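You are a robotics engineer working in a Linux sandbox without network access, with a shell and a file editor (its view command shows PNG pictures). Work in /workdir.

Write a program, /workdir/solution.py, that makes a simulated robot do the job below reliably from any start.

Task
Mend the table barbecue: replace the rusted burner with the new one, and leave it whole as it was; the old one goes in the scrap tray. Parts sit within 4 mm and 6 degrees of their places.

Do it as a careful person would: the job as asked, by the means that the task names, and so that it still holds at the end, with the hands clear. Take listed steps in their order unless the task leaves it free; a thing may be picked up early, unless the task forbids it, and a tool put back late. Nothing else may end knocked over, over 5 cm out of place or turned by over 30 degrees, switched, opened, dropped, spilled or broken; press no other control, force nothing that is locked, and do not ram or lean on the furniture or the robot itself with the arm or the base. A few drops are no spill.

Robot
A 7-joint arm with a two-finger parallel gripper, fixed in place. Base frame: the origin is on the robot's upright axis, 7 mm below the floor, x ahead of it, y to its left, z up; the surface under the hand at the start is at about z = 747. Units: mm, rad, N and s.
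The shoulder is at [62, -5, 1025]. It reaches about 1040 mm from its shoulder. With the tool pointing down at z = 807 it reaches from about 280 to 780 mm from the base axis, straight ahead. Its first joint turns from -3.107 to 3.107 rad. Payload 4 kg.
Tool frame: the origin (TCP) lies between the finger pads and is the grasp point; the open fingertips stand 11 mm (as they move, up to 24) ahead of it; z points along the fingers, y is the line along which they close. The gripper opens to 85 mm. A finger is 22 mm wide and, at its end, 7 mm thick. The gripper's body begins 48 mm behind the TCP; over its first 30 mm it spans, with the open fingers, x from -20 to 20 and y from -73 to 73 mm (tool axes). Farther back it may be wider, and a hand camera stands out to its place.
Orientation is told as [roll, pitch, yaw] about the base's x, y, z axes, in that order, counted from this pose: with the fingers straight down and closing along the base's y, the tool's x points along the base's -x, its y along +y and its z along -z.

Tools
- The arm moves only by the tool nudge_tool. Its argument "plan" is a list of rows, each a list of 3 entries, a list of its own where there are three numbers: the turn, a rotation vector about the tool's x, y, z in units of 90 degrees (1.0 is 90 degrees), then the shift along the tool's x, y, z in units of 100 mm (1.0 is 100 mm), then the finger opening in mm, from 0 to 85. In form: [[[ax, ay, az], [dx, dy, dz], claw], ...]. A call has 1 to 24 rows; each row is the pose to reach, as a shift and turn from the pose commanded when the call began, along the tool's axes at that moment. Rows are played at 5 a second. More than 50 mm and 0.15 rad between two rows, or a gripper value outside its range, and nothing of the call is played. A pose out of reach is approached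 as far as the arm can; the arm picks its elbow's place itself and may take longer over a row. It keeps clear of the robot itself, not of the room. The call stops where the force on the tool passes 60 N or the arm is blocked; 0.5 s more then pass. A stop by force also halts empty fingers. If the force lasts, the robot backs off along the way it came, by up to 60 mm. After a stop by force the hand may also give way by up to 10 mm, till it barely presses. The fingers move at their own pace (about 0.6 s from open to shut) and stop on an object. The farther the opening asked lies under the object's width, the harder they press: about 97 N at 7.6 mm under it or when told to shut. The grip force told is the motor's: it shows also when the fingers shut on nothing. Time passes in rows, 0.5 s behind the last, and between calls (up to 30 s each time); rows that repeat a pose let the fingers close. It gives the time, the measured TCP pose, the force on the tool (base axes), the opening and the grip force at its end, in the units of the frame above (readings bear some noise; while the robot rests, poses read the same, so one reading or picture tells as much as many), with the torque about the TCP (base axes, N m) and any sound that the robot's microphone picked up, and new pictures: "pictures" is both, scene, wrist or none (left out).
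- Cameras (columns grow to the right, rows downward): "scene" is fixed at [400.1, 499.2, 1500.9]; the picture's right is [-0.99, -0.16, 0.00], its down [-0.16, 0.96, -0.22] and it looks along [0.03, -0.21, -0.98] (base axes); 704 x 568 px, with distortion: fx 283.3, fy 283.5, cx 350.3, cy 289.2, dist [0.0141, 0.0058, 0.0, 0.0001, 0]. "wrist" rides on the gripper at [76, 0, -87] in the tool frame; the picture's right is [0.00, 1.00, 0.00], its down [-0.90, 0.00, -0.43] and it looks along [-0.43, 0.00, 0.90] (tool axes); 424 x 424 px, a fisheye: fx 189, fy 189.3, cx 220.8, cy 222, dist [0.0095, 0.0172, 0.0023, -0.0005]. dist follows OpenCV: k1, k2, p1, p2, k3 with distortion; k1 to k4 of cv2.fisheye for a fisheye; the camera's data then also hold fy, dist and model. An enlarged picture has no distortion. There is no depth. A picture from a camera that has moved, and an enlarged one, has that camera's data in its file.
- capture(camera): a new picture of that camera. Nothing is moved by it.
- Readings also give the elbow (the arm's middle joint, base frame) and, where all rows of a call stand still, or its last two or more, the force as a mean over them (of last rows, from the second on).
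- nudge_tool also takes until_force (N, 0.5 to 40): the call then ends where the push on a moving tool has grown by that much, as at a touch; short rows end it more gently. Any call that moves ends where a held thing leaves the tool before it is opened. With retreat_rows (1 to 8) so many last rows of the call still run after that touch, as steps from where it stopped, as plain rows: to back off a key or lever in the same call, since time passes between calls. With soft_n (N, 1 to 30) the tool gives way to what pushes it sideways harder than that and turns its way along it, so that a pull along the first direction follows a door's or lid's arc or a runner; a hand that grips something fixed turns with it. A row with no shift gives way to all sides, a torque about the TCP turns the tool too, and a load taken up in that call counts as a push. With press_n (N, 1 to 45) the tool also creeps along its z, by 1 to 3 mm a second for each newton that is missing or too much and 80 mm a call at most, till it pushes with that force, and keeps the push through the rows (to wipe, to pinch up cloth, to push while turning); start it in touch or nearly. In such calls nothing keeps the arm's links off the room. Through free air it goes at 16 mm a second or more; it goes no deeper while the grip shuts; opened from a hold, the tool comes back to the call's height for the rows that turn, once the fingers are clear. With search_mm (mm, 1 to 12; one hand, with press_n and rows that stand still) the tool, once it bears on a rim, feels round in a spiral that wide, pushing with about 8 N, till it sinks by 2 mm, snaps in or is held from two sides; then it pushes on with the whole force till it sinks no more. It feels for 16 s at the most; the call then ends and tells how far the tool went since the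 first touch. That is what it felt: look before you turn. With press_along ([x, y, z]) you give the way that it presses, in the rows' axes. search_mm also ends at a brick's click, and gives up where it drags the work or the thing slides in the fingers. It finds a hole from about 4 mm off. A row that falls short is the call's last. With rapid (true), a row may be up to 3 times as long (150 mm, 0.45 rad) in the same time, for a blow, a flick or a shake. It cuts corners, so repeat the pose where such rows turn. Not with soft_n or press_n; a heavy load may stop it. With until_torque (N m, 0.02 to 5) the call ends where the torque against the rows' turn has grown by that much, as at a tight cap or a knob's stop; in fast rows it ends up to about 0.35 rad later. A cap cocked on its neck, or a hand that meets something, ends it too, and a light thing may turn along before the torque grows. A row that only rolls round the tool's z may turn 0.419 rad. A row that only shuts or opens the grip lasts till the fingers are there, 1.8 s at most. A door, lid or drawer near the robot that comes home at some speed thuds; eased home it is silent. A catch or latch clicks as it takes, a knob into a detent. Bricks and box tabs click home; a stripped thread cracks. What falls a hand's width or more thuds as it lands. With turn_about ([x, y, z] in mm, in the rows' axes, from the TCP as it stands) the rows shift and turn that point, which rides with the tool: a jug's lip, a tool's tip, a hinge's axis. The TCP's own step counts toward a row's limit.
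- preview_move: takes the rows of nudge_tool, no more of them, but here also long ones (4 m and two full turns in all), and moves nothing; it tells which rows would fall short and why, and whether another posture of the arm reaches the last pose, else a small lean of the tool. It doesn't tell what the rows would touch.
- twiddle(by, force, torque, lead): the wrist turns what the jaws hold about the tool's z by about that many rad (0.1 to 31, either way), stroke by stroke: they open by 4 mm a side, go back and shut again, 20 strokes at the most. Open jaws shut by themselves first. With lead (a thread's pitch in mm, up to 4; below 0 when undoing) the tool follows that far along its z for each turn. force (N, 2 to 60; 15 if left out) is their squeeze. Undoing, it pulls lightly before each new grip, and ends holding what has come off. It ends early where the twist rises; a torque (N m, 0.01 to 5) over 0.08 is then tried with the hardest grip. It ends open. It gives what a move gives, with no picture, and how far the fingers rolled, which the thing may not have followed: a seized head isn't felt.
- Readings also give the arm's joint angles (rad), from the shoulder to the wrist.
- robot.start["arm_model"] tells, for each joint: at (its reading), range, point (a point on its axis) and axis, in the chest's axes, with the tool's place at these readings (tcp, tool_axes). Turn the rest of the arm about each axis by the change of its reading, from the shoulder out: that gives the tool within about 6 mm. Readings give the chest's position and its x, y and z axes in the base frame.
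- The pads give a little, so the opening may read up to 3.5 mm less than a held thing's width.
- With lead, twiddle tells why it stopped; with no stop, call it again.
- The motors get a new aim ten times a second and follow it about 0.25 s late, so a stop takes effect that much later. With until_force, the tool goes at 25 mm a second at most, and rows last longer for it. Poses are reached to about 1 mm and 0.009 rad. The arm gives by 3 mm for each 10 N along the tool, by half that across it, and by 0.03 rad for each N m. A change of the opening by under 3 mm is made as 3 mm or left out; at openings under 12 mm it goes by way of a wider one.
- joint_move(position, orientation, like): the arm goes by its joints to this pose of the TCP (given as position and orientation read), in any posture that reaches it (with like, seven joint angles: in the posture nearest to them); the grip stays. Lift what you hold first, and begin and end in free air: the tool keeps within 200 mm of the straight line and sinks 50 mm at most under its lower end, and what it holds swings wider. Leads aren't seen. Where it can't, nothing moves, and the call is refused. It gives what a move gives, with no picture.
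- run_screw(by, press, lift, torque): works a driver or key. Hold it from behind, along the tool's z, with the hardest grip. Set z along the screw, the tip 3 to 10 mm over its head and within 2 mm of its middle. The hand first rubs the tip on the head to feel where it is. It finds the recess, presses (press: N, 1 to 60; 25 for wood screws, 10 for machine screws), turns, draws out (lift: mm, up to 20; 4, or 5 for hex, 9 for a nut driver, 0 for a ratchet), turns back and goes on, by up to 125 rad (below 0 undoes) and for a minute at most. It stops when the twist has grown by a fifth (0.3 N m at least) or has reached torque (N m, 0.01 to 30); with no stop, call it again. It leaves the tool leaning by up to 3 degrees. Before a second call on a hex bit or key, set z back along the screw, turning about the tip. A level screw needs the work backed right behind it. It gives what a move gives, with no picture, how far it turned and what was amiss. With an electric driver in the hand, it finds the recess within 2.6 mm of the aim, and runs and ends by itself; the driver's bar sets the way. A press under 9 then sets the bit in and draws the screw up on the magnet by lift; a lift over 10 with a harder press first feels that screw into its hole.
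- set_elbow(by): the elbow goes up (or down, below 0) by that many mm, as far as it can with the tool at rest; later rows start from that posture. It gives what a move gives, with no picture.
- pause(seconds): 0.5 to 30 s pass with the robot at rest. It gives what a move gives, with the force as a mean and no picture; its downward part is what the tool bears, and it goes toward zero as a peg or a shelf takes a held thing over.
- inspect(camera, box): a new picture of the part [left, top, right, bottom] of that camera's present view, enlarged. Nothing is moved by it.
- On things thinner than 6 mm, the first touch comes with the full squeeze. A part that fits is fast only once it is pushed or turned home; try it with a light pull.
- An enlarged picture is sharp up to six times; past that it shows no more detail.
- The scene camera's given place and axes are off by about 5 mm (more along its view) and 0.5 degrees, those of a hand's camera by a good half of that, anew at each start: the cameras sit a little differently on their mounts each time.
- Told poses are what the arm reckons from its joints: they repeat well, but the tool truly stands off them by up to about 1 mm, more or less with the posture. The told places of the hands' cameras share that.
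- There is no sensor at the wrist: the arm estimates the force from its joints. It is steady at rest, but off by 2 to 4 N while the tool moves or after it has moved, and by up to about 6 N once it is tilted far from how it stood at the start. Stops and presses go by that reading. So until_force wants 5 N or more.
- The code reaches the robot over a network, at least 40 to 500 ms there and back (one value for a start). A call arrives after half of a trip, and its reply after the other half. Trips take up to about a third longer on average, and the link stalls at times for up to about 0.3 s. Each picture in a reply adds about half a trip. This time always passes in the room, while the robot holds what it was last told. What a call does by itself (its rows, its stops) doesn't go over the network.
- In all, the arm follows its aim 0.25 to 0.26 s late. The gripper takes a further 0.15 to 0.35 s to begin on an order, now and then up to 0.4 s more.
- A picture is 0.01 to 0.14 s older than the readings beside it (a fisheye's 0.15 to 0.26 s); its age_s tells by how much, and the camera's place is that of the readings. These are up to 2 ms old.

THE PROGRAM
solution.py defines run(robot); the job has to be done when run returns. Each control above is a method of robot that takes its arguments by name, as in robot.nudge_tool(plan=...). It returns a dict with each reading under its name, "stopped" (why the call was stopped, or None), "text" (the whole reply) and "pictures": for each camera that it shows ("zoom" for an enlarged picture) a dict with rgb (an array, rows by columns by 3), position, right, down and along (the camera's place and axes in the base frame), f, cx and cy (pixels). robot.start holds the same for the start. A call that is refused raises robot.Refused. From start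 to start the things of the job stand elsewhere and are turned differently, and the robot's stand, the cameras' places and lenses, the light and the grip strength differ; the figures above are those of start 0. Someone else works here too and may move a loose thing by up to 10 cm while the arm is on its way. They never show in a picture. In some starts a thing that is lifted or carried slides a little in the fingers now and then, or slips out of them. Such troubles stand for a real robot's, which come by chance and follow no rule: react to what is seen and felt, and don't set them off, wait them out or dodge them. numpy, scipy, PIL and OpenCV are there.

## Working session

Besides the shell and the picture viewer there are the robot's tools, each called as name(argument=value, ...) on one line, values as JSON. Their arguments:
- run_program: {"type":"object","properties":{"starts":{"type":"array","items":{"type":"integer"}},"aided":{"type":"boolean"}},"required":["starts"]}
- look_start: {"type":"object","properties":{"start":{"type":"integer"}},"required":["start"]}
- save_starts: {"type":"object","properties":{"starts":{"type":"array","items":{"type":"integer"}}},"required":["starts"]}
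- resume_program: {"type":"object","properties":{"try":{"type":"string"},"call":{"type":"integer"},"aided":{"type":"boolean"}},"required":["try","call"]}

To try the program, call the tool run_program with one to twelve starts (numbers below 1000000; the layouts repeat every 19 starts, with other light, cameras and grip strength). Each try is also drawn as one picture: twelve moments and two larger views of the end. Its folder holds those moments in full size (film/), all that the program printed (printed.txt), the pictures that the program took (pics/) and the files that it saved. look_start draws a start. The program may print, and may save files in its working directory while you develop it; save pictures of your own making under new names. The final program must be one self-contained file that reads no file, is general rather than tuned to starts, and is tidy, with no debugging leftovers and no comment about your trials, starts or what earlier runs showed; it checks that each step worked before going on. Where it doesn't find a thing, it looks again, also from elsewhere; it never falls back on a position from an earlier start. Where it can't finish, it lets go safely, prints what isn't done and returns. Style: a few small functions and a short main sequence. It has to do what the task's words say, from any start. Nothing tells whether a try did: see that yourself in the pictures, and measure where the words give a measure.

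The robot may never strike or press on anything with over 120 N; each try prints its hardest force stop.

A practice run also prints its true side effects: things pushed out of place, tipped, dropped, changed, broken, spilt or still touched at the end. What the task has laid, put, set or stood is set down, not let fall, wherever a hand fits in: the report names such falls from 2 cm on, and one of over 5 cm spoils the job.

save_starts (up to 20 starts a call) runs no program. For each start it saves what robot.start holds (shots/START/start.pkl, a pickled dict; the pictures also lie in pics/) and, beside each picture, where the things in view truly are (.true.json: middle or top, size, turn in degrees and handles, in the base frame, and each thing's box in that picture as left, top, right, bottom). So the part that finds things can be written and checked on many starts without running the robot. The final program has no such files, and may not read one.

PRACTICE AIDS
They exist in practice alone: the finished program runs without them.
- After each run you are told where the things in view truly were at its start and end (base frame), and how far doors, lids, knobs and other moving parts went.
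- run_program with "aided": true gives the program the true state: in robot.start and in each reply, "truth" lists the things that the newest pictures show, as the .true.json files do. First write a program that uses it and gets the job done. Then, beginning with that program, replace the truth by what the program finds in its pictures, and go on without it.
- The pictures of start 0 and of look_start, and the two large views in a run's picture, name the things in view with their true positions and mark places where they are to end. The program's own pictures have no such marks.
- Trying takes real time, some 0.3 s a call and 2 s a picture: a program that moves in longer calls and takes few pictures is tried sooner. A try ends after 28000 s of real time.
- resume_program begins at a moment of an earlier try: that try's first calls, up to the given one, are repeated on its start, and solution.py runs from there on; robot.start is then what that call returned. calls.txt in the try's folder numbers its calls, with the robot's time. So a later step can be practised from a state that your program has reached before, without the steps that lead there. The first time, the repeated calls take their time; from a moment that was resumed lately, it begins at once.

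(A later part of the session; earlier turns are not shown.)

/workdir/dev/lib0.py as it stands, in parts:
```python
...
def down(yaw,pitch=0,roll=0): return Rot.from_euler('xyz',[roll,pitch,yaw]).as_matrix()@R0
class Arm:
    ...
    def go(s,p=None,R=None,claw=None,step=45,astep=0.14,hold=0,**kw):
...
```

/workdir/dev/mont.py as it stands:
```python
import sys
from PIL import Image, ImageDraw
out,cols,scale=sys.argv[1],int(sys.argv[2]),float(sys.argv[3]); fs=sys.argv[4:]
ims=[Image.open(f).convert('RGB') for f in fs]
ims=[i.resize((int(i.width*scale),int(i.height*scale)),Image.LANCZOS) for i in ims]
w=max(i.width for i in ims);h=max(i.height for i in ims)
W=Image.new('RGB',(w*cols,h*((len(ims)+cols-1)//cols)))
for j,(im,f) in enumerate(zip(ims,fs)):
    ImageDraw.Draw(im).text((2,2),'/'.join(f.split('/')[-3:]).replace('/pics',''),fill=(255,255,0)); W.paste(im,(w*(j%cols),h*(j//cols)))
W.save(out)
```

View /tmp/a.png

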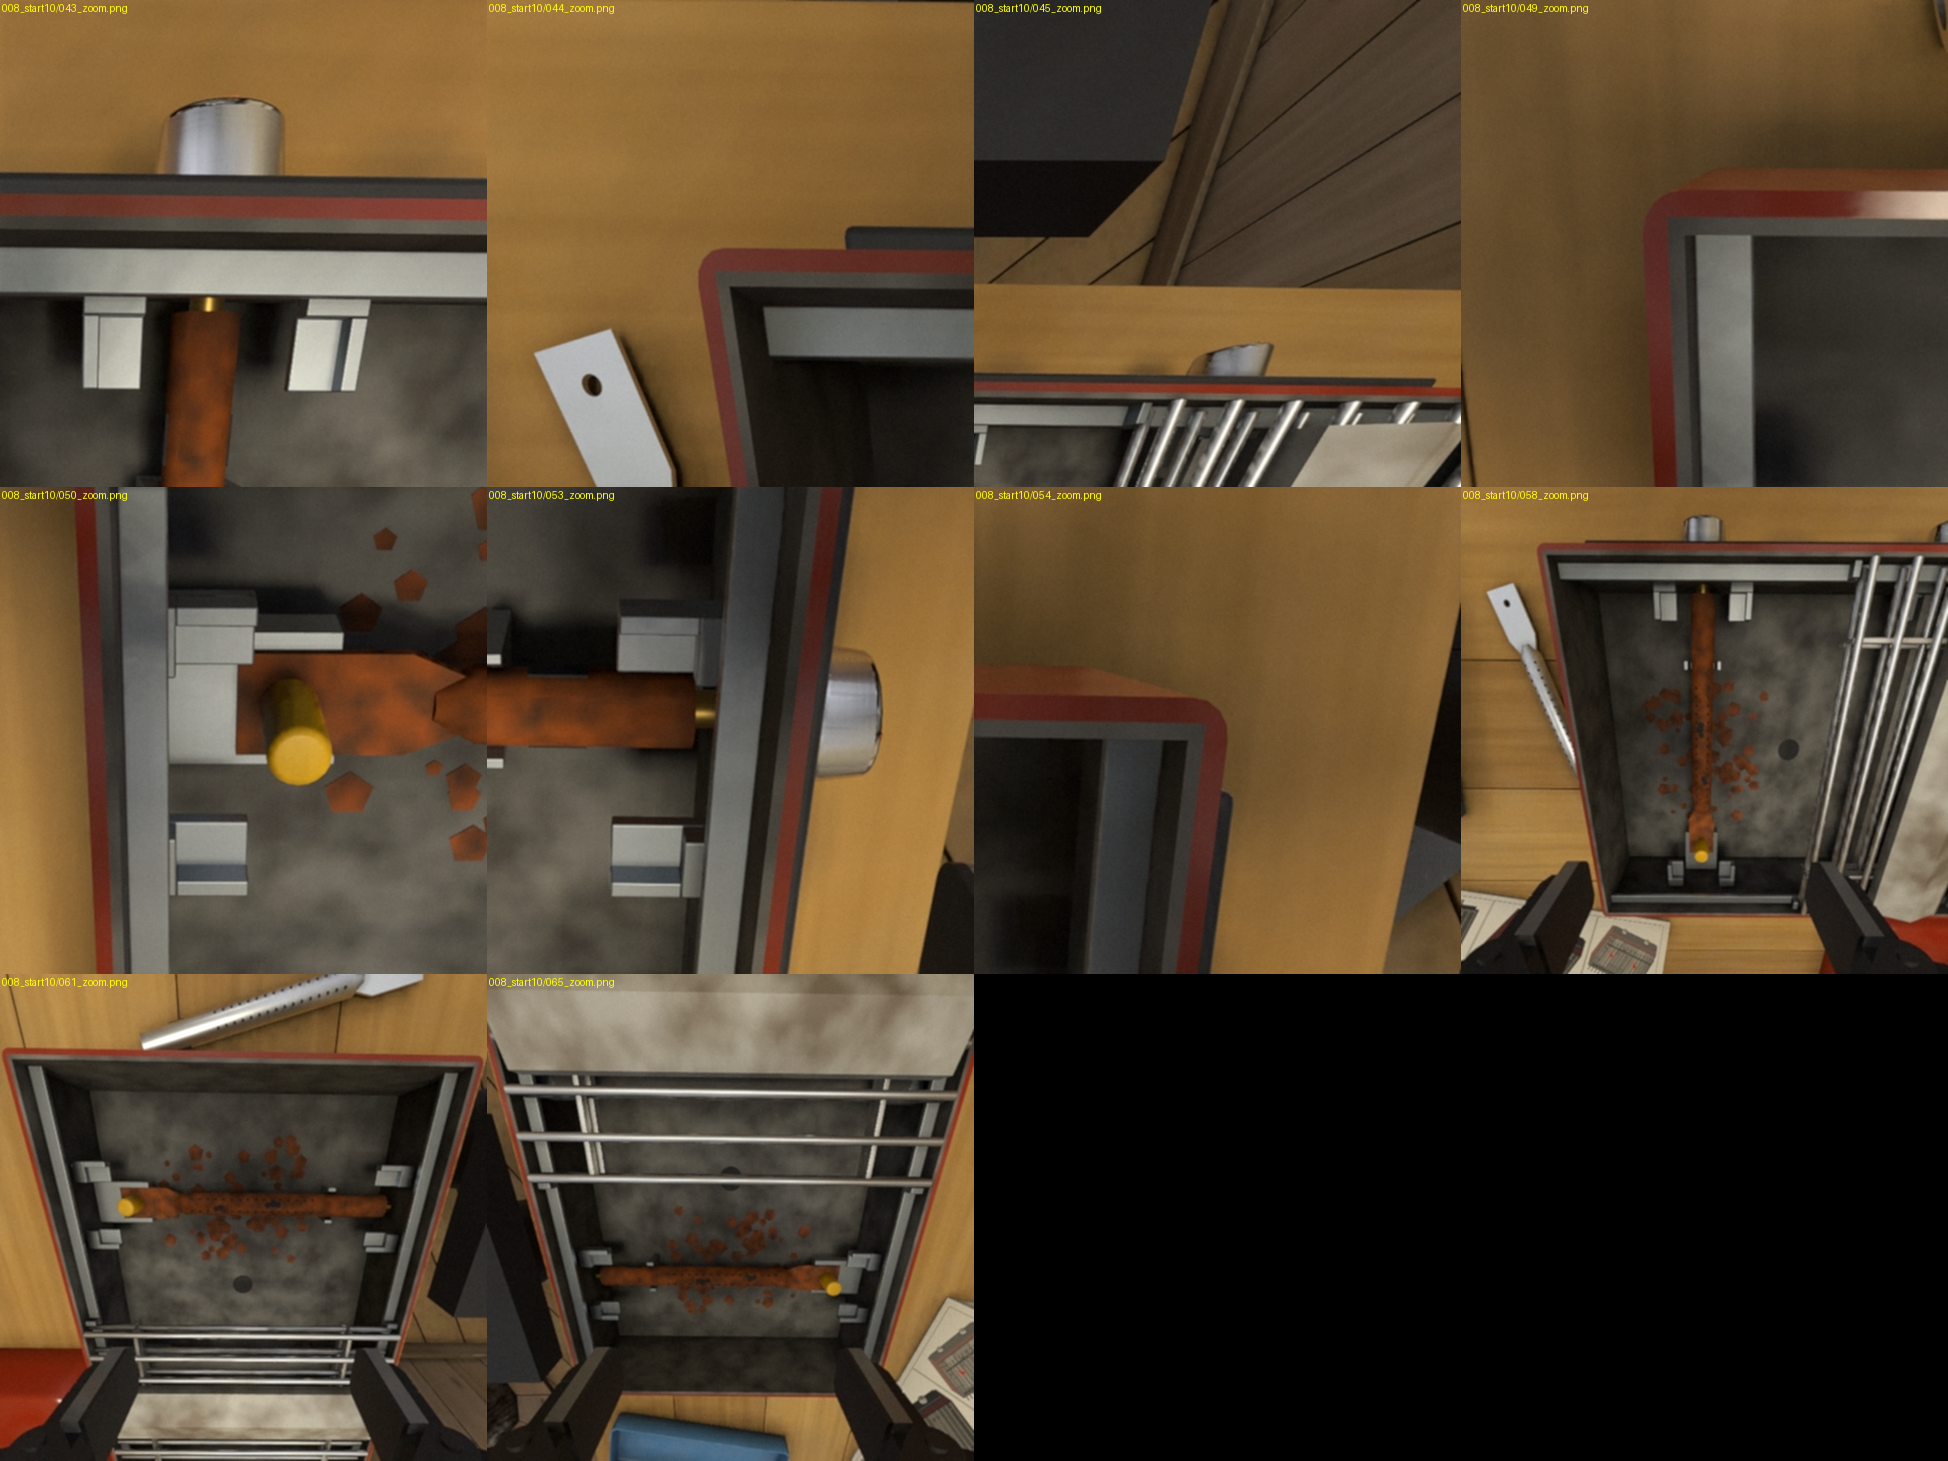

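```bash
cd /workdir; cat > dev/vis.py <<'EOF'
import json,glob,numpy as np,cv2
from PIL import Image
def load(f):
    f=f.replace('.png','')
    c=json.load(open(f+'.json')); c={k:(np.array(v,float) if isinstance(v,list) else v) for k,v in c.items()}
    c['rgb']=np.array(Image.open(f+'.png').convert('RGB')); c['name']=f
    return c
def project(c,P):
    d=np.asarray(P,float)-c['position']; x,y,z=d@c['right'],d@c['down'],d@c['along']
    if c.get('model')=='fisheye':
        r=np.hypot(x,y)+1e-9; t=np.arctan2(r,z); k=c['dist']; td=t*(1+k[0]*t**2+k[1]*t**4+k[2]*t**6+k[3]*t**8)
        x,y=x/r*td,y/r*td
    else:
        x,y=x/z,y/z
        if 'dist' in c:
            k=c['dist']; r2=x*x+y*y; g=1+k[0]*r2+k[1]*r2**2; x,y=x*g,y*g
    return np.stack([c['cx']+c['f']*x,c['cy']+c.get('fy',c['f'])*y],-1)
def ray(c,u,v):
    d=c['right']*(u-c['cx'])/c['f']+c['down']*(v-c['cy'])/c['f']+c['along']; return d/np.linalg.norm(d)
def tri(obs):
    A=np.zeros((3,3));b=np.zeros(3)
    for c,u,v in obs:
        d=ray(c,u,v);M=np.eye(3)-np.outer(d,d);A+=M;b+=M@c['position']
    p=np.linalg.solve(A,b); return p.round(1),[np.round(project(c,p)-[u,v],1).tolist() for c,u,v in obs]
def at(c,u,v,z):
    d=ray(c,u,v); return (c['position']+d*(z-c['position'][2])/d[2]).round(1)
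EOF
python3 - <<'EOF'
import sys; sys.path.insert(0,'dev')
from vis import *
fs=sorted(glob.glob('runs/008_start10/pics/*zoom.png')); print([f[-12:-9] for f in fs])
C={int(f[-12:-9]):load(f) for f in fs}
k=1.15
def m(i,x,y,col,row): return (C[i],(x-487*col)/k,(y-487*row)/k)
D={int(f[-12:-9]):load(f) for f in glob.glob('runs/005_start10/pics/*zoom.png')}
def n(i,x,y,col,row): return (D[i],(x-508*col)/1.2,(y-508*row)/1.2)
print('front right inner corner',tri([m(44,731,287,1,0),m(54,1189,739,2,1)]))
print('front right red/grey',tri([m(44,715,272,1,0),m(54,1208,724,2,1)]))
print('back right inner',at(*m(49,1686,235,3,0),873),at(*m(49,1668,217,3,0),873),at(*m(49,1647,250,3,0),873))
print('ledge',tri([m(44,769,354,1,0),m(54,1103,742,2,1)]), at(*m(44,769,354,1,0),859),at(*m(44,764,307,1,0),859))
print('pin top',tri([m(50,300,757,0,1),n(31,1267,781,2,1),n(33,1772,691,3,1),n(37,787,1186,1,2)]))
print('tab end R',tri([m(50,238,657,0,1),n(31,1213,740,2,1),n(33,1698,690,3,1),n(37,703,1055,1,2)]))
print('tab end L',tri([m(50,236,754,0,1),n(31,1320,740,2,1),n(33,1847,690,3,1),n(37,705,1224,1,2)]))
print('shelf front R',tri([n(31,1196,653,2,1),n(33,1673,555,3,1),n(37,863,1026,1,2)]))
print('shelf front L',tri([n(31,1339,654,2,1),n(33,1875,557,3,1),n(37,853,1245,1,2)]))
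print('bracket L back floor inner front',tri([n(31,1350,799,2,1),n(33,1892,742,3,1),n(37,713,1303,1,2),m(50,247,823,0,1)]))
print('bracket L back wall outer front',tri([n(31,1421,824,2,1),n(33,1994,765,3,1),n(37,710,1418,1,2),m(50,247,894,0,1)]))
print('bracket L back end outer front',tri([n(31,1416,877,2,1),n(33,1984,853,3,1),n(37,598,1416,1,2)]))
print('bracket L back end inner front',tri([n(31,1349,877,2,1),n(33,1893,852,3,1),n(37,602,1322,1,2)]))
print('bracket L front floor inner',tri([n(30,872,765,1,1),m(43,290,389,0,0),m(53,613,824,1,1),n(39,1251,1311,2,2)]))
print('bracket L front wall outer',tri([n(30,963,754,1,1),m(43,355,390,0,0),m(53,613,896,1,1),n(39,1252,1426,2,2)]))
print('cradle L',tri([n(30,829,942,1,1),n(39,1061,1240,2,2)]),'R',tri([n(30,703,941,1,1),n(39,1057,1061,2,2)]))
print('tube front',at(*n(30,768,654,1,1),813),at(*n(30,722,668,1,1),804),at(*n(30,816,668,1,1),804),'nozzle',at(*n(30,745,640,1,1),804),at(*n(30,793,640,1,1),804),at(*n(30,769,621,1,1),808))
EOF
```

```text
['034', '035', '039', '040', '043', '044', '045', '049', '050', '053', '054', '058', '061', '065']
front right inner corner (array([307.4, -23.5, 874.2]), [[2.5, 8.8], [9.5, -0.5]])
front right red/grey (array([305.5, -25.3, 875.1]), [[2.5, 8.5], [9.1, -0.5]])
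back right inner [572.8 -24.9 873. ] [574.9 -27.  873. ] [577.7 -23.2 873. ]
ledge (array([316.2, -22.1, 864.3]), [[2.6, 11.4], [13.1, -0.5]]) [313.5 -24.1 859. ] [306.1 -23.8 859. ]
pin top (array([537.3,  62.7, 831.6]), [[3.3, -4.9], [3.7, -0.9], [5.2, 10.1], [4.0, -5.3]])
tab end R (array([549.6,  49.3, 806.6]), [[3.0, -6.5], [3.6, 1.0], [4.6, 6.4], [3.6, -2.4]])
tab end L (array([549.9,  75.6, 806. ]), [[1.9, -4.4], [3.3, 0.3], [3.4, 6.4], [3.4, -3.3]])
shelf front R (array([525.1,  45.1, 802.7]), [[1.6, -1.4], [2.4, 4.9], [3.8, -5.3]])
shelf front L (array([525.5,  79.6, 802.9]), [[2.5, -1.0], [1.6, 5.2], [3.7, -5.6]])
bracket L back floor inner front (array([548.2,  81.6, 827.1]), [[4.0, 1.4], [3.6, 6.1], [2.6, -2.8], [2.6, -5.8]])
bracket L back wall outer front (array([548.5,  96.9, 833.8]), [[3.7, 0.7], [3.3, 6.7], [3.4, -4.5], [1.5, -4.0]])
bracket L back end outer front (array([565.1,  96.4, 833.3]), [[2.2, -0.6], [2.0, 5.1], [3.4, -6.2]])
bracket L back end inner front (array([563.5,  81.1, 834.8]), [[3.1, -0.2], [0.4, 3.8], [2.9, -5.9]])
bracket L front floor inner (array([333.9,  83. , 829. ]), [[-0.0, 7.8], [-3.2, 7.2], [5.6, 0.2], [10.5, 3.5]])
bracket L front wall outer (array([333.9,  97.6, 836.7]), [[-1.7, 9.3], [-1.2, 6.2], [5.4, 0.7], [10.1, 0.8]])
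cradle L (array([363. ,  76.3, 815.5]), [[-2.8, 7.1], [8.9, 3.5]]) R (array([362.7,  49.4, 815.4]), [[-2.5, 6.9], [9.2, 4.1]])
tube front [312.3  64.  813. ] [312.1  54.9 804. ] [312.1  73.6 804. ] nozzle [307.7  59.5 804. ] [307.7  69.  804. ] [305.9  64.2 808. ]
```

```bash
cd /workdir; cat > dev/meas.py <<'EOF'
import sys; sys.path.insert(0,'dev')
from vis import *
from scipy.optimize import least_squares
from scipy.spatial.transform import Rotation as Rot
from scipy.ndimage import map_coordinates
def corr(c,e):
    M=np.stack([c['right'],c['down'],c['along']],1); N=M@Rot.from_rotvec(e[3:]*1e-3).as_matrix()
    return dict(c,position=c['position']+M@e[:3],right=N[:,0],down=N[:,1],along=N[:,2])
def chans(c):
    if 'ch' not in c:
        a=cv2.GaussianBlur(c['rgb'].astype(np.float32),(0,0),0.8)
        c['ch']={'red':(a[...,0]-a[...,1]),'lum':a.mean(2)}
    return c['ch']
def frame(q): 
    c,s=np.cos(q['yaw']*1e-3),np.sin(q['yaw']*1e-3); return np.array([[c,-s,0],[s,c,0],[0,0,1]]),np.array([q['x'],q['y'],q['z']])
def fit(C,model,q,free,widths=(3,2,1.2,0.8),prior={}):
    names=[k for k in q if k in free]
    E=lambda q:np.array([q[f'e{i}'] for i in range(6)])
    def pts(q):
        R,t=frame(q);S=model(q)
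        A=np.array([s[0] for s in S],float);B=np.array([s[1] for s in S],float)
        return A@R.T+t,B@R.T+t,np.array([s[2] for s in S],float)@R.T,S
    for w in widths:
        A,B,N,S=pts(q);obs=[]
        for c0 in C:
            c=corr(c0,E(q));ch=chans(c0);O=[]
            for i,s in enumerate(S):
                n=max(3,int(np.linalg.norm(A[i]-B[i])/3));t=(np.arange(n)+.5)/n
                P=A[i]+t[:,None]*(B[i]-A[i]);z=(P-c['position'])@c['along']
                uv=project(c,P);T=project(c,P+(B[i]-A[i])*1e-3)-uv;T/=np.linalg.norm(T,axis=1)[:,None];nn=np.stack([-T[:,1],T[:,0]],1)
                nn*=np.sign(((project(c,P+N[i]*.1)-uv)*nn).sum(1))[:,None]
                sc=c['f']/z; ok=(z>30)&(uv.min(1)>8)&(uv.max(1)<415)
                if len(s)>4: ok&=s[4](c,P)
                for j in np.where(ok)[0]:
                    r=np.arange(-int(w*sc[j])-3,int(w*sc[j])+4)
                    g=uv[j]+r[:,None,None]*nn[j]+np.arange(-2,3)[None,:,None]*T[j]
                    pr=map_coordinates(ch[s[3]],[g[...,1],g[...,0]],order=1,mode='nearest').mean(1);d=np.gradient(pr)
                    k=np.argmax(d[1:-1])+1
                    if d[k]<3 or k in(1,len(d)-2):continue
                    o=r[k]+.5*(d[k-1]-d[k+1])/(d[k-1]-2*d[k]+d[k+1]-1e-9)
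                    O.append([i,t[j],*(uv[j]+o*nn[j]),*nn[j],sc[j]])
            obs.append(np.array(O).reshape(-1,7))
        def res(x,per=False):
            qq=dict(q,**dict(zip(names,x)));A,B,_,_=pts(qq);out=[]
            for c0,O in zip(C,obs):
                i=O[:,0].astype(int);uv=project(corr(c0,E(qq)),A[i]+O[:,1:2]*(B[i]-A[i]))
                out.append(((uv-O[:,2:4])*O[:,4:6]).sum(1)/O[:,6])
            if per: return out
            return np.concatenate(out+[[(qq[k]-v)/sd*.2 for k,(v,sd) in prior.items()]])
        r=least_squares(res,[q[k] for k in names],loss='cauchy',f_scale=w/4,diff_step=None,max_nfev=15)
        q=dict(q,**dict(zip(names,r.x)))
    print('n',[len(o) for o in obs],'med',[round(float(np.median(abs(o))),2) if len(o) else None for o in res(r.x,True)])
    return q
def draw(C,model,q,out,cols=4,k=1.2):
    R,t=frame(q);ims=[]
    for c0 in C:
        c=corr(c0,np.array([q[f'e{i}'] for i in range(6)]));im=cv2.resize(c['rgb'],None,fx=k,fy=k,interpolation=cv2.INTER_CUBIC)
        for s in model(q):
            P=np.linspace(s[0],s[1],30)@R.T+t;ok=(P-c['position'])@c['along']>20
            uv=(project(c,P[ok])+.5)*k-.5
            if len(uv)>1: cv2.polylines(im,[np.int32(np.clip(uv,-3000,3000)*16)],False,(0,255,0),1,cv2.LINE_AA,4)
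        ims.append(im)
    while len(ims)%cols: ims.append(ims[0]*0)
    Image.fromarray(np.vstack([np.hstack(ims[i:i+cols]) for i in range(0,len(ims),cols)])).save(out)
EOF
cat > dev/m1.py <<'EOF'
from meas import *
fs=sorted(glob.glob('runs/008_start10/pics/*zoom.png'))+[f'runs/005_start10/pics/0{i}_zoom.png' for i in (30,31,33,37,39)]
C=[load(f) for f in fs]
q=dict(x=440.5,y=154,z=873,yaw=-1570.8,W=180.5,D=134.5,**{f'e{i}':0. for i in range(6)})
def rim(q):
    W,D=q['W'],q['D']
    return [([-W,s*D,0],[W,s*D,0],[0,s,0],'red') for s in(-1,1)]+[([s*W,-D,0],[s*W,D,0],[s,0,0],'red') for s in(-1,1)]
pr={f'e{i}':(0,3 if i<3 else 5) for i in range(6)}; pr['W']=(180,1)
q=fit(C,rim,q,set(q),widths=(5,3,2,1),prior=pr); print({k:round(v,2) for k,v in q.items()})
q.update(Wo=q['W']+2.8,Do=q['D']+2.8,Wi=q['W']-2.2,Di=q['D']-2.2,lz=-14,ly=122,by=107.5,bi=17.5,bo=33,bz=-46,bwz=-39,sw=17,sy=85,sz=-70,X0=90,ty=109,tz=-67.5,tw=13)
def full(q):
    S=rim(q);W,D=q['W'],q['D'];X0=q['X0']
    S+=[([5,s*q['Do'],0],[W-5,s*q['Do'],0],[0,-s,0],'red') for s in(1,)]+[([q['Wo'],-D+5,0],[q['Wo'],D-5,0],[-1,0,0],'red')]
    S+=[([5,s*q['Di'],0],[W-5,s*q['Di'],0],[0,s,0],'lum') for s in(-1,1)]+[([q['Wi'],-D+5,0],[q['Wi'],D-5,0],[1,0,0],'lum')]
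    S+=[([8,s*q['ly'],q['lz']],[W-5,s*q['ly'],q['lz']],[0,s,0],'lum') for s in(-1,1)]
    S+=[([8,s*q['Di'],q['lz']],[W-5,s*q['Di'],q['lz']],[0,-s,0],'lum') for s in(-1,1)]
    for s in(-1,1):
        for t in(-1,1):
            S+=[([X0+t*(q['bi']+1),s*q['by'],q['bz']],[X0+t*(q['bo']-4),s*q['by'],q['bz']],[0,s,0],'lum'),
                ([X0+t*q['bi'],s*(q['by']+1),q['bz']],[X0+t*q['bi'],s*(q['by']+13),q['bz']],[t,0,0],'lum'),
                ([X0+t*q['bo'],s*(q['by']+1),q['bwz']],[X0+t*q['bo'],s*(q['by']+13),q['bwz']],[-t,0,0],'lum')]
        S+=[([X0+s*q['sw'],q['sy']+1,q['sz']],[X0+s*q['sw'],q['sy']+35,q['sz']],[-s,0,0],'lum'),([X0+s*q['tw'],q['sy']-5,q['tz']],[X0+s*q['tw'],q['ty'],q['tz']],[-s,0,0],'red')]
    S+=[([X0-12,q['ty'],q['tz']],[X0+12,q['ty'],q['tz']],[0,-1,0],'red')]
    return S
del pr['W']
q=fit(C,full,q,set(q),widths=(1.5,1.2,.8),prior=pr); print({k:round(v,2) for k,v in q.items()})
json.dump(q,open('dev/q10.json','w'))
draw([C[i] for i in(0,1,4,5,8,9,14,15)],full,q,'/tmp/a.png')
EOF
PYTHONPATH=dev python3 dev/m1.py
```

```text
Traceback (most recent call last):
  File "/workdir/dev/m1.py", line 1, in <module>
    from meas import *
  File "/workdir/dev/meas.py", line 2, in <module>
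    from vis import *
  File "/workdir/dev/vis.py", line 1, in <module>
    import json,glob,numpy as np,cv2
ModuleNotFoundError: No module named 'cv2'
```

View /tmp/a.png

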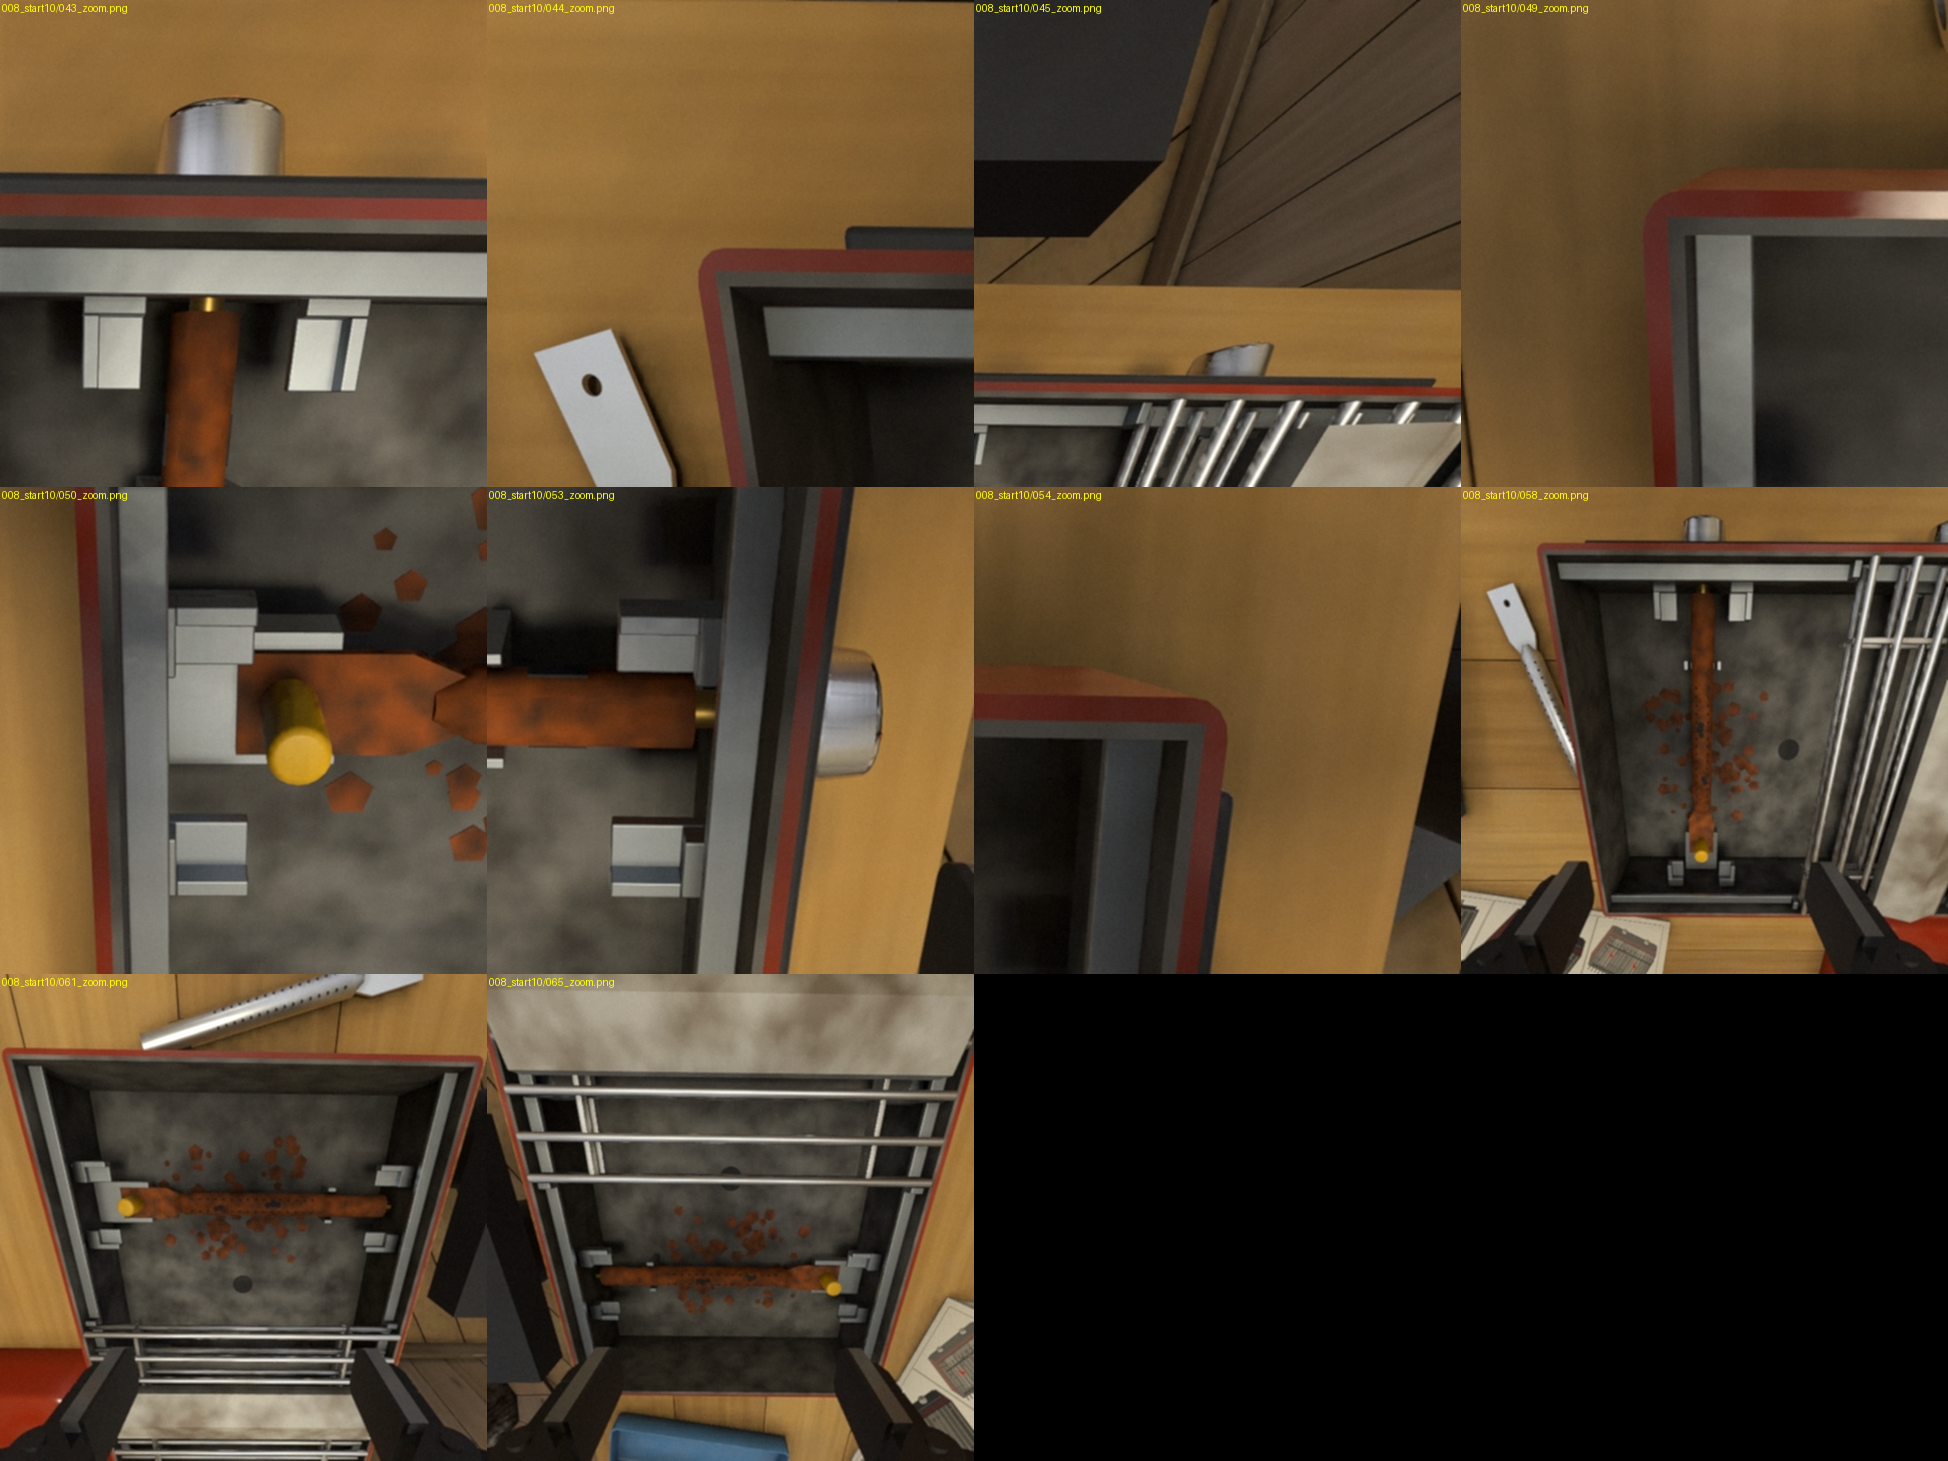

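```bash
cd /workdir; rm /tmp/a.png; python3 dev/m1.py
```

```text
n [23, 29, 31, 0, 27, 23, 64, 22, 29, 29, 19, 233, 238, 209, 0, 0, 0, 0, 0] med [0.02, 0.01, 0.13, None, 0.11, 0.07, 0.08, 0.11, 0.06, 0.05, 0.11, 0.06, 0.04, 0.03, None, None, None, None, None]
{'x': np.float64(440.98), 'y': np.float64(155.06), 'z': np.float64(894.4), 'yaw': np.float64(-1578.53), 'W': np.float64(179.99), 'D': np.float64(133.97), 'e0': np.float64(1.46), 'e1': np.float64(8.92), 'e2': np.float64(-17.0), 'e3': np.float64(-4.15), 'e4': np.float64(1.6), 'e5': np.float64(-3.25)}
n [83, 199, 99, 123, 136, 72, 201, 70, 178, 141, 55, 923, 947, 840, 44, 104, 65, 66, 51] med [0.1, 0.15, 0.12, 0.05, 0.12, 0.17, 0.11, 0.13, 0.17, 0.2, 0.24, 0.13, 0.08, 0.12, 0.3, 0.22, 0.28, 0.19, 0.41]
{'x': np.float64(443.3), 'y': np.float64(481.7), 'z': np.float64(889.02), 'yaw': np.float64(-1578.01), 'W': np.float64(506.52), 'D': np.float64(133.87), 'e0': np.float64(1.59), 'e1': np.float64(6.82), 'e2': np.float64(-11.85), 'e3': np.float64(-2.67), 'e4': np.float64(1.32), 'e5': np.float64(-4.12), 'Wo': np.float64(509.64), 'Do': np.float64(137.41), 'Wi': np.float64(504.44), 'Di': np.float64(131.76), 'lz': np.float64(-13.93), 'ly': np.float64(123.73), 'by': np.float64(106.73), 'bi': np.float64(19.25), 'bo': np.float64(34.05), 'bz': np.float64(-46.25), 'bwz': np.float64(-38.6), 'sw': np.float64(54.98), 'sy': np.float64(-400.19), 'sz': np.float64(-76.9), 'X0': np.float64(417.17), 'ty': np.float64(108.5), 'tz': np.float64(-66.11), 'tw': np.float64(13.07)}
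```

```bash
cd /workdir; sed -i "s/q=fit(C,rim,q,set(q)/q['W']=179.2;q=fit(C,rim,q,set(q)-{'z','W'}/; s/q=fit(C,full,q,set(q),/q=fit(C,full,q,set(q)-{'z','W','sy'},/; s/round(v,2)/round(float(v),2)/g" dev/m1.py; python3 dev/m1.py
```

```text
n [23, 29, 31, 0, 27, 23, 64, 22, 29, 29, 19, 232, 237, 209, 0, 0, 0, 0, 0] med [0.07, 0.07, 0.08, None, 0.02, 0.05, 0.14, 0.14, 0.17, 0.02, 0.03, 0.07, 0.04, 0.04, None, None, None, None, None]
{'x': 440.95, 'y': 154.33, 'z': 873.0, 'yaw': -1578.82, 'W': 179.2, 'D': 133.91, 'e0': 1.54, 'e1': -0.25, 'e2': 2.42, 'e3': -3.67, 'e4': 1.17, 'e5': -3.02}
n [81, 210, 99, 136, 136, 72, 129, 70, 187, 140, 55, 874, 872, 694, 42, 116, 85, 69, 43] med [0.13, 0.16, 0.11, 0.03, 0.09, 0.2, 0.12, 0.11, 0.19, 0.12, 0.18, 0.13, 0.08, 0.12, 0.2, 0.12, 0.28, 0.15, 0.48]
{'x': 440.92, 'y': 154.4, 'z': 873.0, 'yaw': -1578.3, 'W': 179.2, 'D': 133.83, 'e0': 1.55, 'e1': -0.01, 'e2': 2.68, 'e3': -2.09, 'e4': 1.27, 'e5': -3.6, 'Wo': 182.3, 'Do': 137.4, 'Wi': 177.11, 'Di': 131.71, 'lz': -13.9, 'ly': 123.76, 'by': 106.73, 'bi': 19.26, 'bo': 34.03, 'bz': -46.33, 'bwz': -38.54, 'sw': 17.24, 'sy': 85.0, 'sz': -68.81, 'X0': 89.88, 'ty': 108.49, 'tz': -66.18, 'tw': 13.05}
```

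View /tmp/a.png

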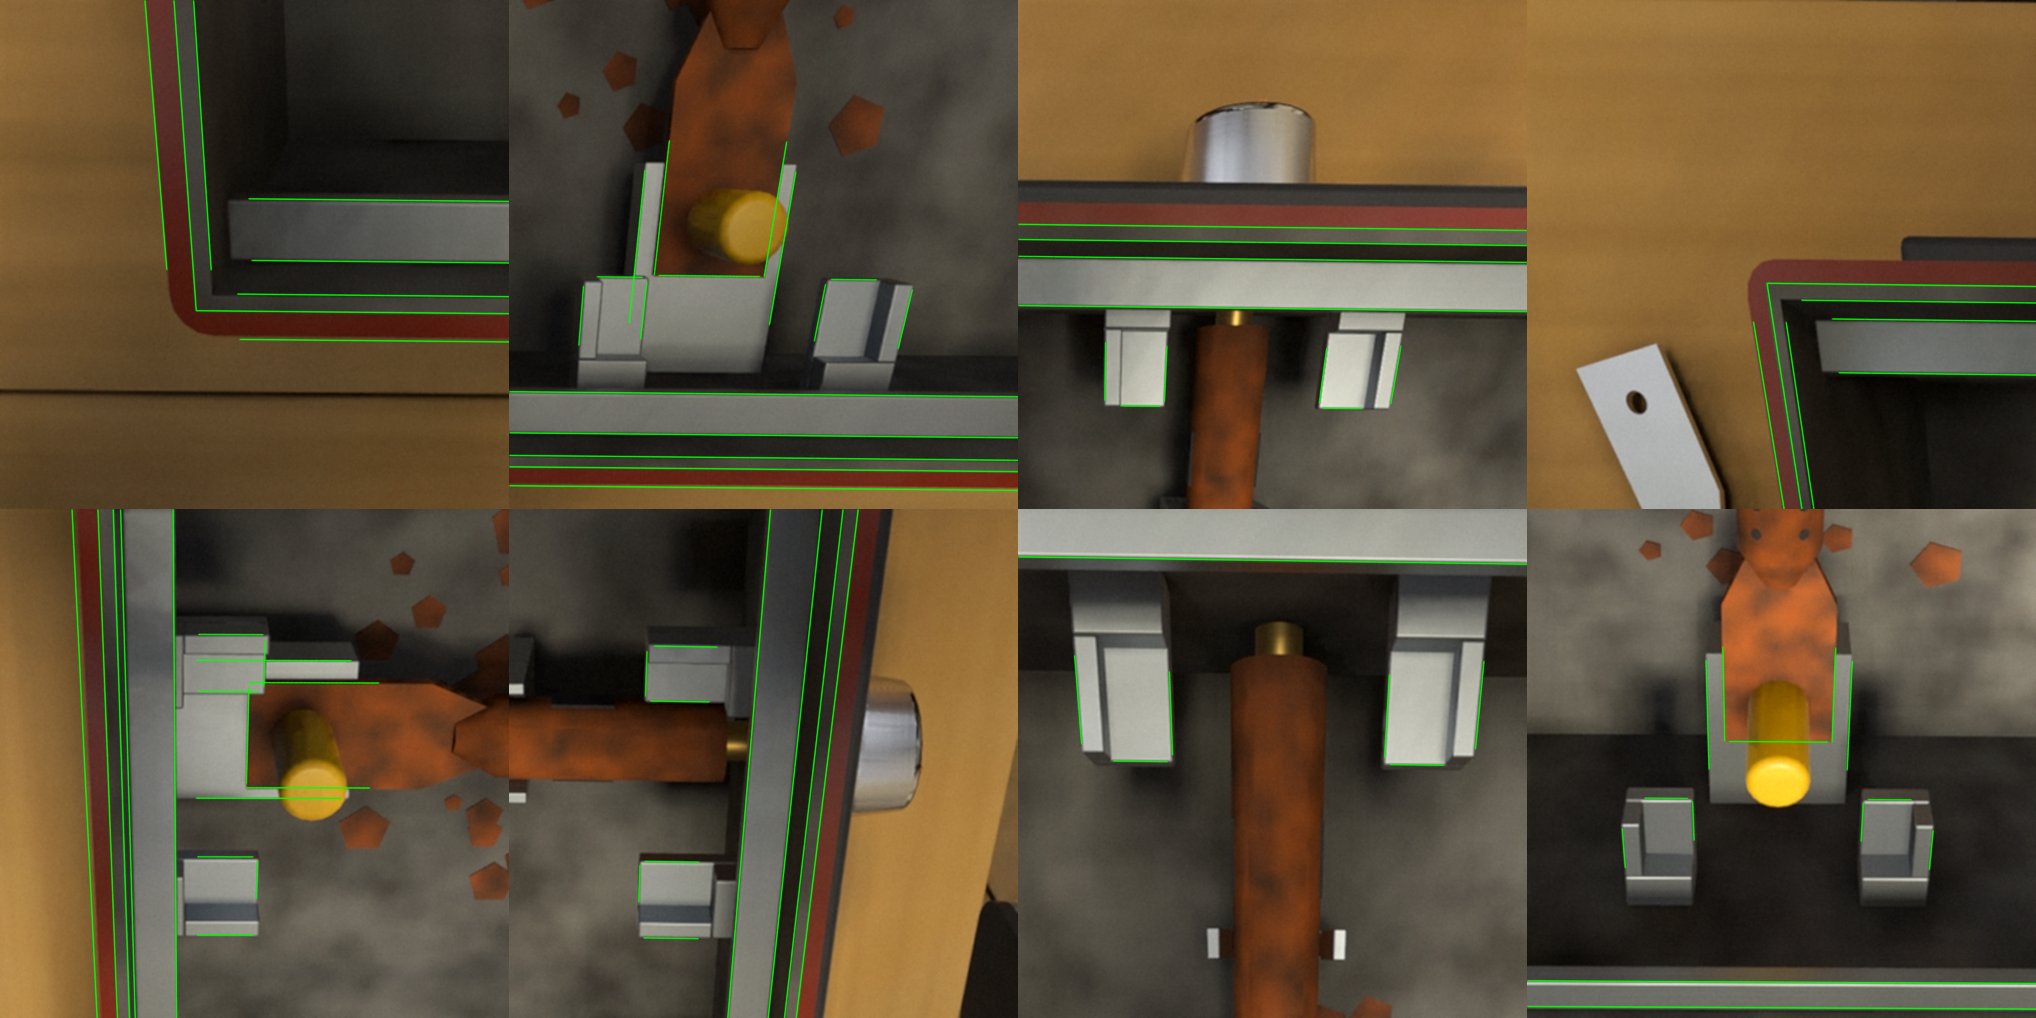

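```bash
cd /workdir; cat > dev/m2.py <<'EOF'
from meas import *
q=json.load(open('dev/q10.json')); e=np.array([q[f'e{i}'] for i in range(6)]); R,t=frame(q)
def L(f):
    c=corr(load(f),e); c['position']=R.T@(c['position']-t)
    for k in('right','down','along'): c[k]=R.T@c[k]
    return c
C={int(f[-12:-9]):L(f) for f in glob.glob('runs/008_start10/pics/*zoom.png')}
D={int(f[-12:-9]):L(f) for f in glob.glob('runs/005_start10/pics/*zoom.png')}
def m(i,x,y,col,row): return (C[i],(x-487*col+.5)/1.15-.5,(y-487*row+.5)/1.15-.5)
def n(i,x,y,col,row): return (D[i],(x-508*col+.5)/1.2-.5,(y-508*row+.5)/1.2-.5)
if __name__=='__main__':
  print('pin top',tri([m(50,300,757,0,1),n(31,1267,781,2,1),n(33,1772,691,3,1),n(37,787,1186,1,2)]))
  print('shelf front L',tri([n(31,1339,654,2,1),n(33,1875,557,3,1),n(37,853,1245,1,2)]))
  print('bracket L back wall outer front',tri([n(31,1421,824,2,1),n(33,1994,765,3,1),n(37,710,1418,1,2),m(50,247,894,0,1)]))
  print('bracket L back wall inner front',tri([n(31,1405,824,2,1),n(33,1972,765,3,1),n(37,710,1396,1,2),m(50,247,881,0,1)]))
  print('bracket L back end outer front',tri([n(31,1416,877,2,1),n(33,1984,853,3,1),n(37,598,1416,1,2)]))
  print('cradle L',tri([n(30,829,942,1,1),n(39,1061,1240,2,2)]),'R',tri([n(30,703,941,1,1),n(39,1057,1061,2,2)]))
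  print('tube front',at(*n(30,768,654,1,1),-59),at(*n(30,722,668,1,1),-68.5),at(*n(30,816,668,1,1),-68.5),'nozzle',at(*n(30,745,640,1,1),-68.5),at(*n(30,793,640,1,1),-68.5),at(*n(30,769,621,1,1),-64))
  print('tab shoulder',at(*n(31,1211,604,2,1),-66.2),at(*n(31,1326,604,2,1),-66.2),'neck',at(*n(31,1236,559,2,1),-66.2),at(*n(31,1267,585,2,1),-65))
  print('divider',at(*m(58,1858,562,3,1),-5),at(*m(58,1858,575,3,1),-5))
EOF
python3 dev/m2.py
cat dev/lib0.py > dev/lib1.py; cat >> dev/lib1.py <<'EOF'
YAW=-1.5783
RB=Rot.from_rotvec([0,0,YAW]).as_matrix(); TB=np.array([440.92,154.4,873])
def B(x,y,z): return RB@[x,y,z]+TB
def H(yaw=0,pitch=0,roll=0): return down(YAW+np.pi/2+yaw,pitch,roll)
def pix(c,P):
    d=np.array(P)-c['position']; x,y,z=d@c['right'],d@c['down'],d@c['along']
    r=np.hypot(x,y); t=np.arctan2(r,z); k=c['dist']; td=t*(1+k[0]*t**2+k[1]*t**4+k[2]*t**6+k[3]*t**8)
    return c['cx']+c['f']*x/r*td,c['cy']+c['fy']*y/r*td
def fine(a,p,R,tol=.3):
    for i in range(4):
        a.go(p,R,step=15)
        e=np.linalg.norm(a.p-p); w=Rot.from_matrix(a.R.T@R).magnitude(); print('   fine',(RB.T@(a.p-p)).round(1),round(w,4))
        if e<tol and w<.004: break
def show(a,tag=''):
    l=a.last; print(tag,l['t'],(RB.T@(a.p-TB)).round(1),'F',(RB.T@l['contact_force']).round(1),'M',l['moment'],'o',l['opening'],(l['stopped'] or '')[:40])
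def tr(r,name): return [(RB.T@(t['centre']-TB)).round(1).tolist()+[t['tilt'],t['yaw']] for t in r['truth'] if t['name']==name]
EOF
cat dev/lib1.py > solution.py; cat >> solution.py <<'EOF'
def run(robot):
    a=Arm(robot)
    a.go(B(90,92,20),H(),claw=24)
    fine(a,B(90,92,-10),H())
    a.go(B(90,92,-34),H(),step=10,until_force=8); show(a)
    a.go(claw=0,hold=1); show(a,'grip')
    robot.inspect(camera='wrist',box=[180,190,260,270])
    a.go(B(90,92,-10),H(),step=4); show(a,'pull')
    a.go(B(90,92,80),H(),step=20); show(a,'lift')
    robot.inspect(camera='wrist',box=[180,190,260,270])
    tip=a.R.T@(B(0,3.5,-51)-B(0,0,0))
    lean=Rot.from_rotvec(RB@np.array([-1,1,0])/2**.5*np.radians(6)).as_matrix()
    R=lean@H()
    tipat=lambda x,y,z:B(x,y,z)-R@tip
    a.go(tipat(171,126,20),R,step=25)
    fine(a,tipat(173,127.7,5),R)
    robot.inspect(camera='wrist',box=[180,170,260,250])
    a.go(tipat(173,127.7,-18),R,step=3,until_force=6); show(a,'down')
    print('tip',RB.T@(a.p+a.R@tip-TB))
    robot.inspect(camera='wrist',box=[180,170,260,250])
    a.go(claw=22,hold=1); show(a,'open')
    r=robot.inspect(camera='wrist',box=[180,170,260,250]); print(tr(r,'burner pin'))
    a.go(a.p-a.R[:,2]*40,step=10)
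    r=robot.inspect(camera='wrist',box=[180,150,260,230]); print(tr(r,'burner pin'))
    robot.pause(seconds=10)
    a.go(B(120,110,40),H(-1.57))
    r=robot.capture(camera='wrist'); print(tr(r,'burner pin'))
EOF
```

```text
pin top (array([ 89.7,  96. , -41. ]), [[1.2, -0.6], [0.4, -1.4], [2.3, 4.5], [1.0, -2.3]])
shelf front L (array([ 73. ,  84.3, -68.9]), [[0.5, -0.1], [0.8, 1.0], [0.8, -1.6]])
bracket L back wall outer front (array([ 55.9, 106.6, -38.9]), [[0.4, 0.1], [1.3, 1.3], [0.9, -1.6], [0.0, -0.4]])
bracket L back wall inner front (array([ 59.4, 106.7, -38.9]), [[0.5, -0.0], [0.8, 1.2], [0.4, -1.4], [0.2, -0.3]])
bracket L back end outer front (array([ 56.1, 122.9, -39. ]), [[-0.1, -0.3], [1.3, 1.3], [0.7, -1.4]])
cradle L (array([ 76.3, -77.3, -64.2]), [[-0.4, 1.2], [1.5, 0.6]]) R (array([103.8, -77.3, -65. ]), [[-0.4, 1.1], [1.5, 0.6]])
tube front [  90.1 -125.5  -59. ] [  99.1 -125.8  -68.5] [  80.6 -126.   -68.5] nozzle [  94.6 -130.1  -68.5] [  85.2 -130.2  -68.5] [  89.9 -131.7  -64. ]
tab shoulder [102.8  68.3 -66.2] [ 76.8  68.1 -66.2] neck [ 97.1  56.2 -66.2] [ 90.2  62.2 -65. ]
divider [   1.1 -130.5   -5. ] [  -0.3 -124.5   -5. ]
```

resume_program(try="runs/005_start10", call=22, aided=true)

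```text
start 10: the program ran to its end; ended at 82 s after 26 calls; force stops 0; side effects: none; picture: runs/009_start10/film.png
truly, at the start (base frame, mm): burner middle [433.0, 244.0, 804.0], turned -90.0 degrees; burner middle [412.0, -89.0, 754.0], turned 104.0 degrees; flame tent middle [441.0, 244.0, 838.0], turned -90.0 degrees; flame tent middle [440.0, 64.0, 838.0], turned -90.0 degrees; wire grate middle [441.0, 244.0, 857.0], turned -90.0 degrees; wire grate middle [440.0, 64.0, 857.0], turned -90.0 degrees; scrap top [391.0, -262.0, 748.0], turned -101.0 degrees; scrap tray middle [391.0, -262.0, 762.0], turned -101.0 degrees; leaflet middle [761.0, -202.0, 873.0], turned -102.0 degrees; second barbecue dial middle [282.0, 66.0, 805.0], turned to -0.0 degrees (shut 0.0, open 90.0)
truly, at the end (base frame, mm): burner middle [412.0, -89.0, 754.0], turned 104.0 degrees; flame tent middle [441.0, 243.0, 838.0], turned -91.0 degrees; flame tent middle [440.0, 243.0, 883.0], turned -90.0 degrees; wire grate middle [442.0, 243.0, 857.0], turned -90.0 degrees; wire grate middle [440.0, 243.0, 870.0], turned -91.0 degrees; burner pin middle [570.0, -23.0, 879.0], turned -101.0 degrees; rusted burner middle [431.0, 64.0, 804.0], turned -91.0 degrees; scrap top [391.0, -262.0, 748.0], turned -101.0 degrees; table barbecue middle [434.0, 154.0, 808.0], turned -91.0 degrees; leaflet middle [761.0, -202.0, 873.0], turned -102.0 degrees; second barbecue dial middle [281.0, 66.0, 805.0], turned to 0.0 degrees (shut 0.0, open 90.0); scrap tray middle [391.0, -262.0, 762.0], turned -101.0 degrees; first barbecue dial middle [283.0, 245.0, 805.0], turned to 0.0 degrees (shut 0.0, open 90.0)
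truly, parts that move: second barbecue dial turns from 0 (shut) to 90 (open) degrees: -0 at the start, -0 to -0 on the way, 0 at the end; first barbecue dial turns from 0 (shut) to 90 (open) degrees: 0 at the start, 0 to 0 on the way, 0 at the end
   fine [-0.1 -0.2  0.4] 0.0076
   fine [-0.1  0.3  0.8] 0.004
   fine [-0.1 -0.1 -0.6] 0.0059
   fine [ 0.1  0.2 -0.4] 0.007
 48.1 [ 90.2  91.5 -33.3] F [-0.6  1.3  1.3] M [-0.21, 0.17, 0.01] o 23.9 
grip 49.7 [ 90.   91.8 -33. ] F [-1.8  0.7  0.8] M [-0.1, 0.05, 0.02] o 14.0 
pull 52.2 [ 89.9  92.  -10.1] F [0.2 1.1 0.7] M [-0.07, 0.13, -0.09] o 14.0 
lift 54.0 [90.6 92.  80.6] F [-1.   1.4  0.2] M [-0.19, 0.32, -0.07] o 14.0 
   fine [-0.1 -0.7 -0.2] 0.0056
   fine [-1.   0.5  0.2] 0.0042
   fine [1.2 0.  0.2] 0.0051
   fine [-0.6 -0.8  0.1] 0.0094
down 63.3 [176.7 127.2  37.7] F [2.  1.6 1. ] M [0.27, 0.26, 0.12] o 14.0 stopped in row 8: the force on the tool 
tip [173.02808018 127.28686527 -13.29139548]
open 65.4 [177.1 128.2  37.6] F [0.3 1.9 1.2] M [-0.02, 0.26, 0.17] o 22.8 
[[176.4, 130.4, 6.0, 24, -100.0]]
[[176.4, 130.4, 6.0, 24, -101.0]]
[[176.4, 130.4, 6.0, 24, -101.0]]
```

```bash
cd /workdir; R=$(ls -d runs/* | tail -1); P=$R/pics;  python3 dev/mont.py /tmp/a.png 4 1 $(ls $P/*.png | tail -n 7)
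```

```text
(no output)
```

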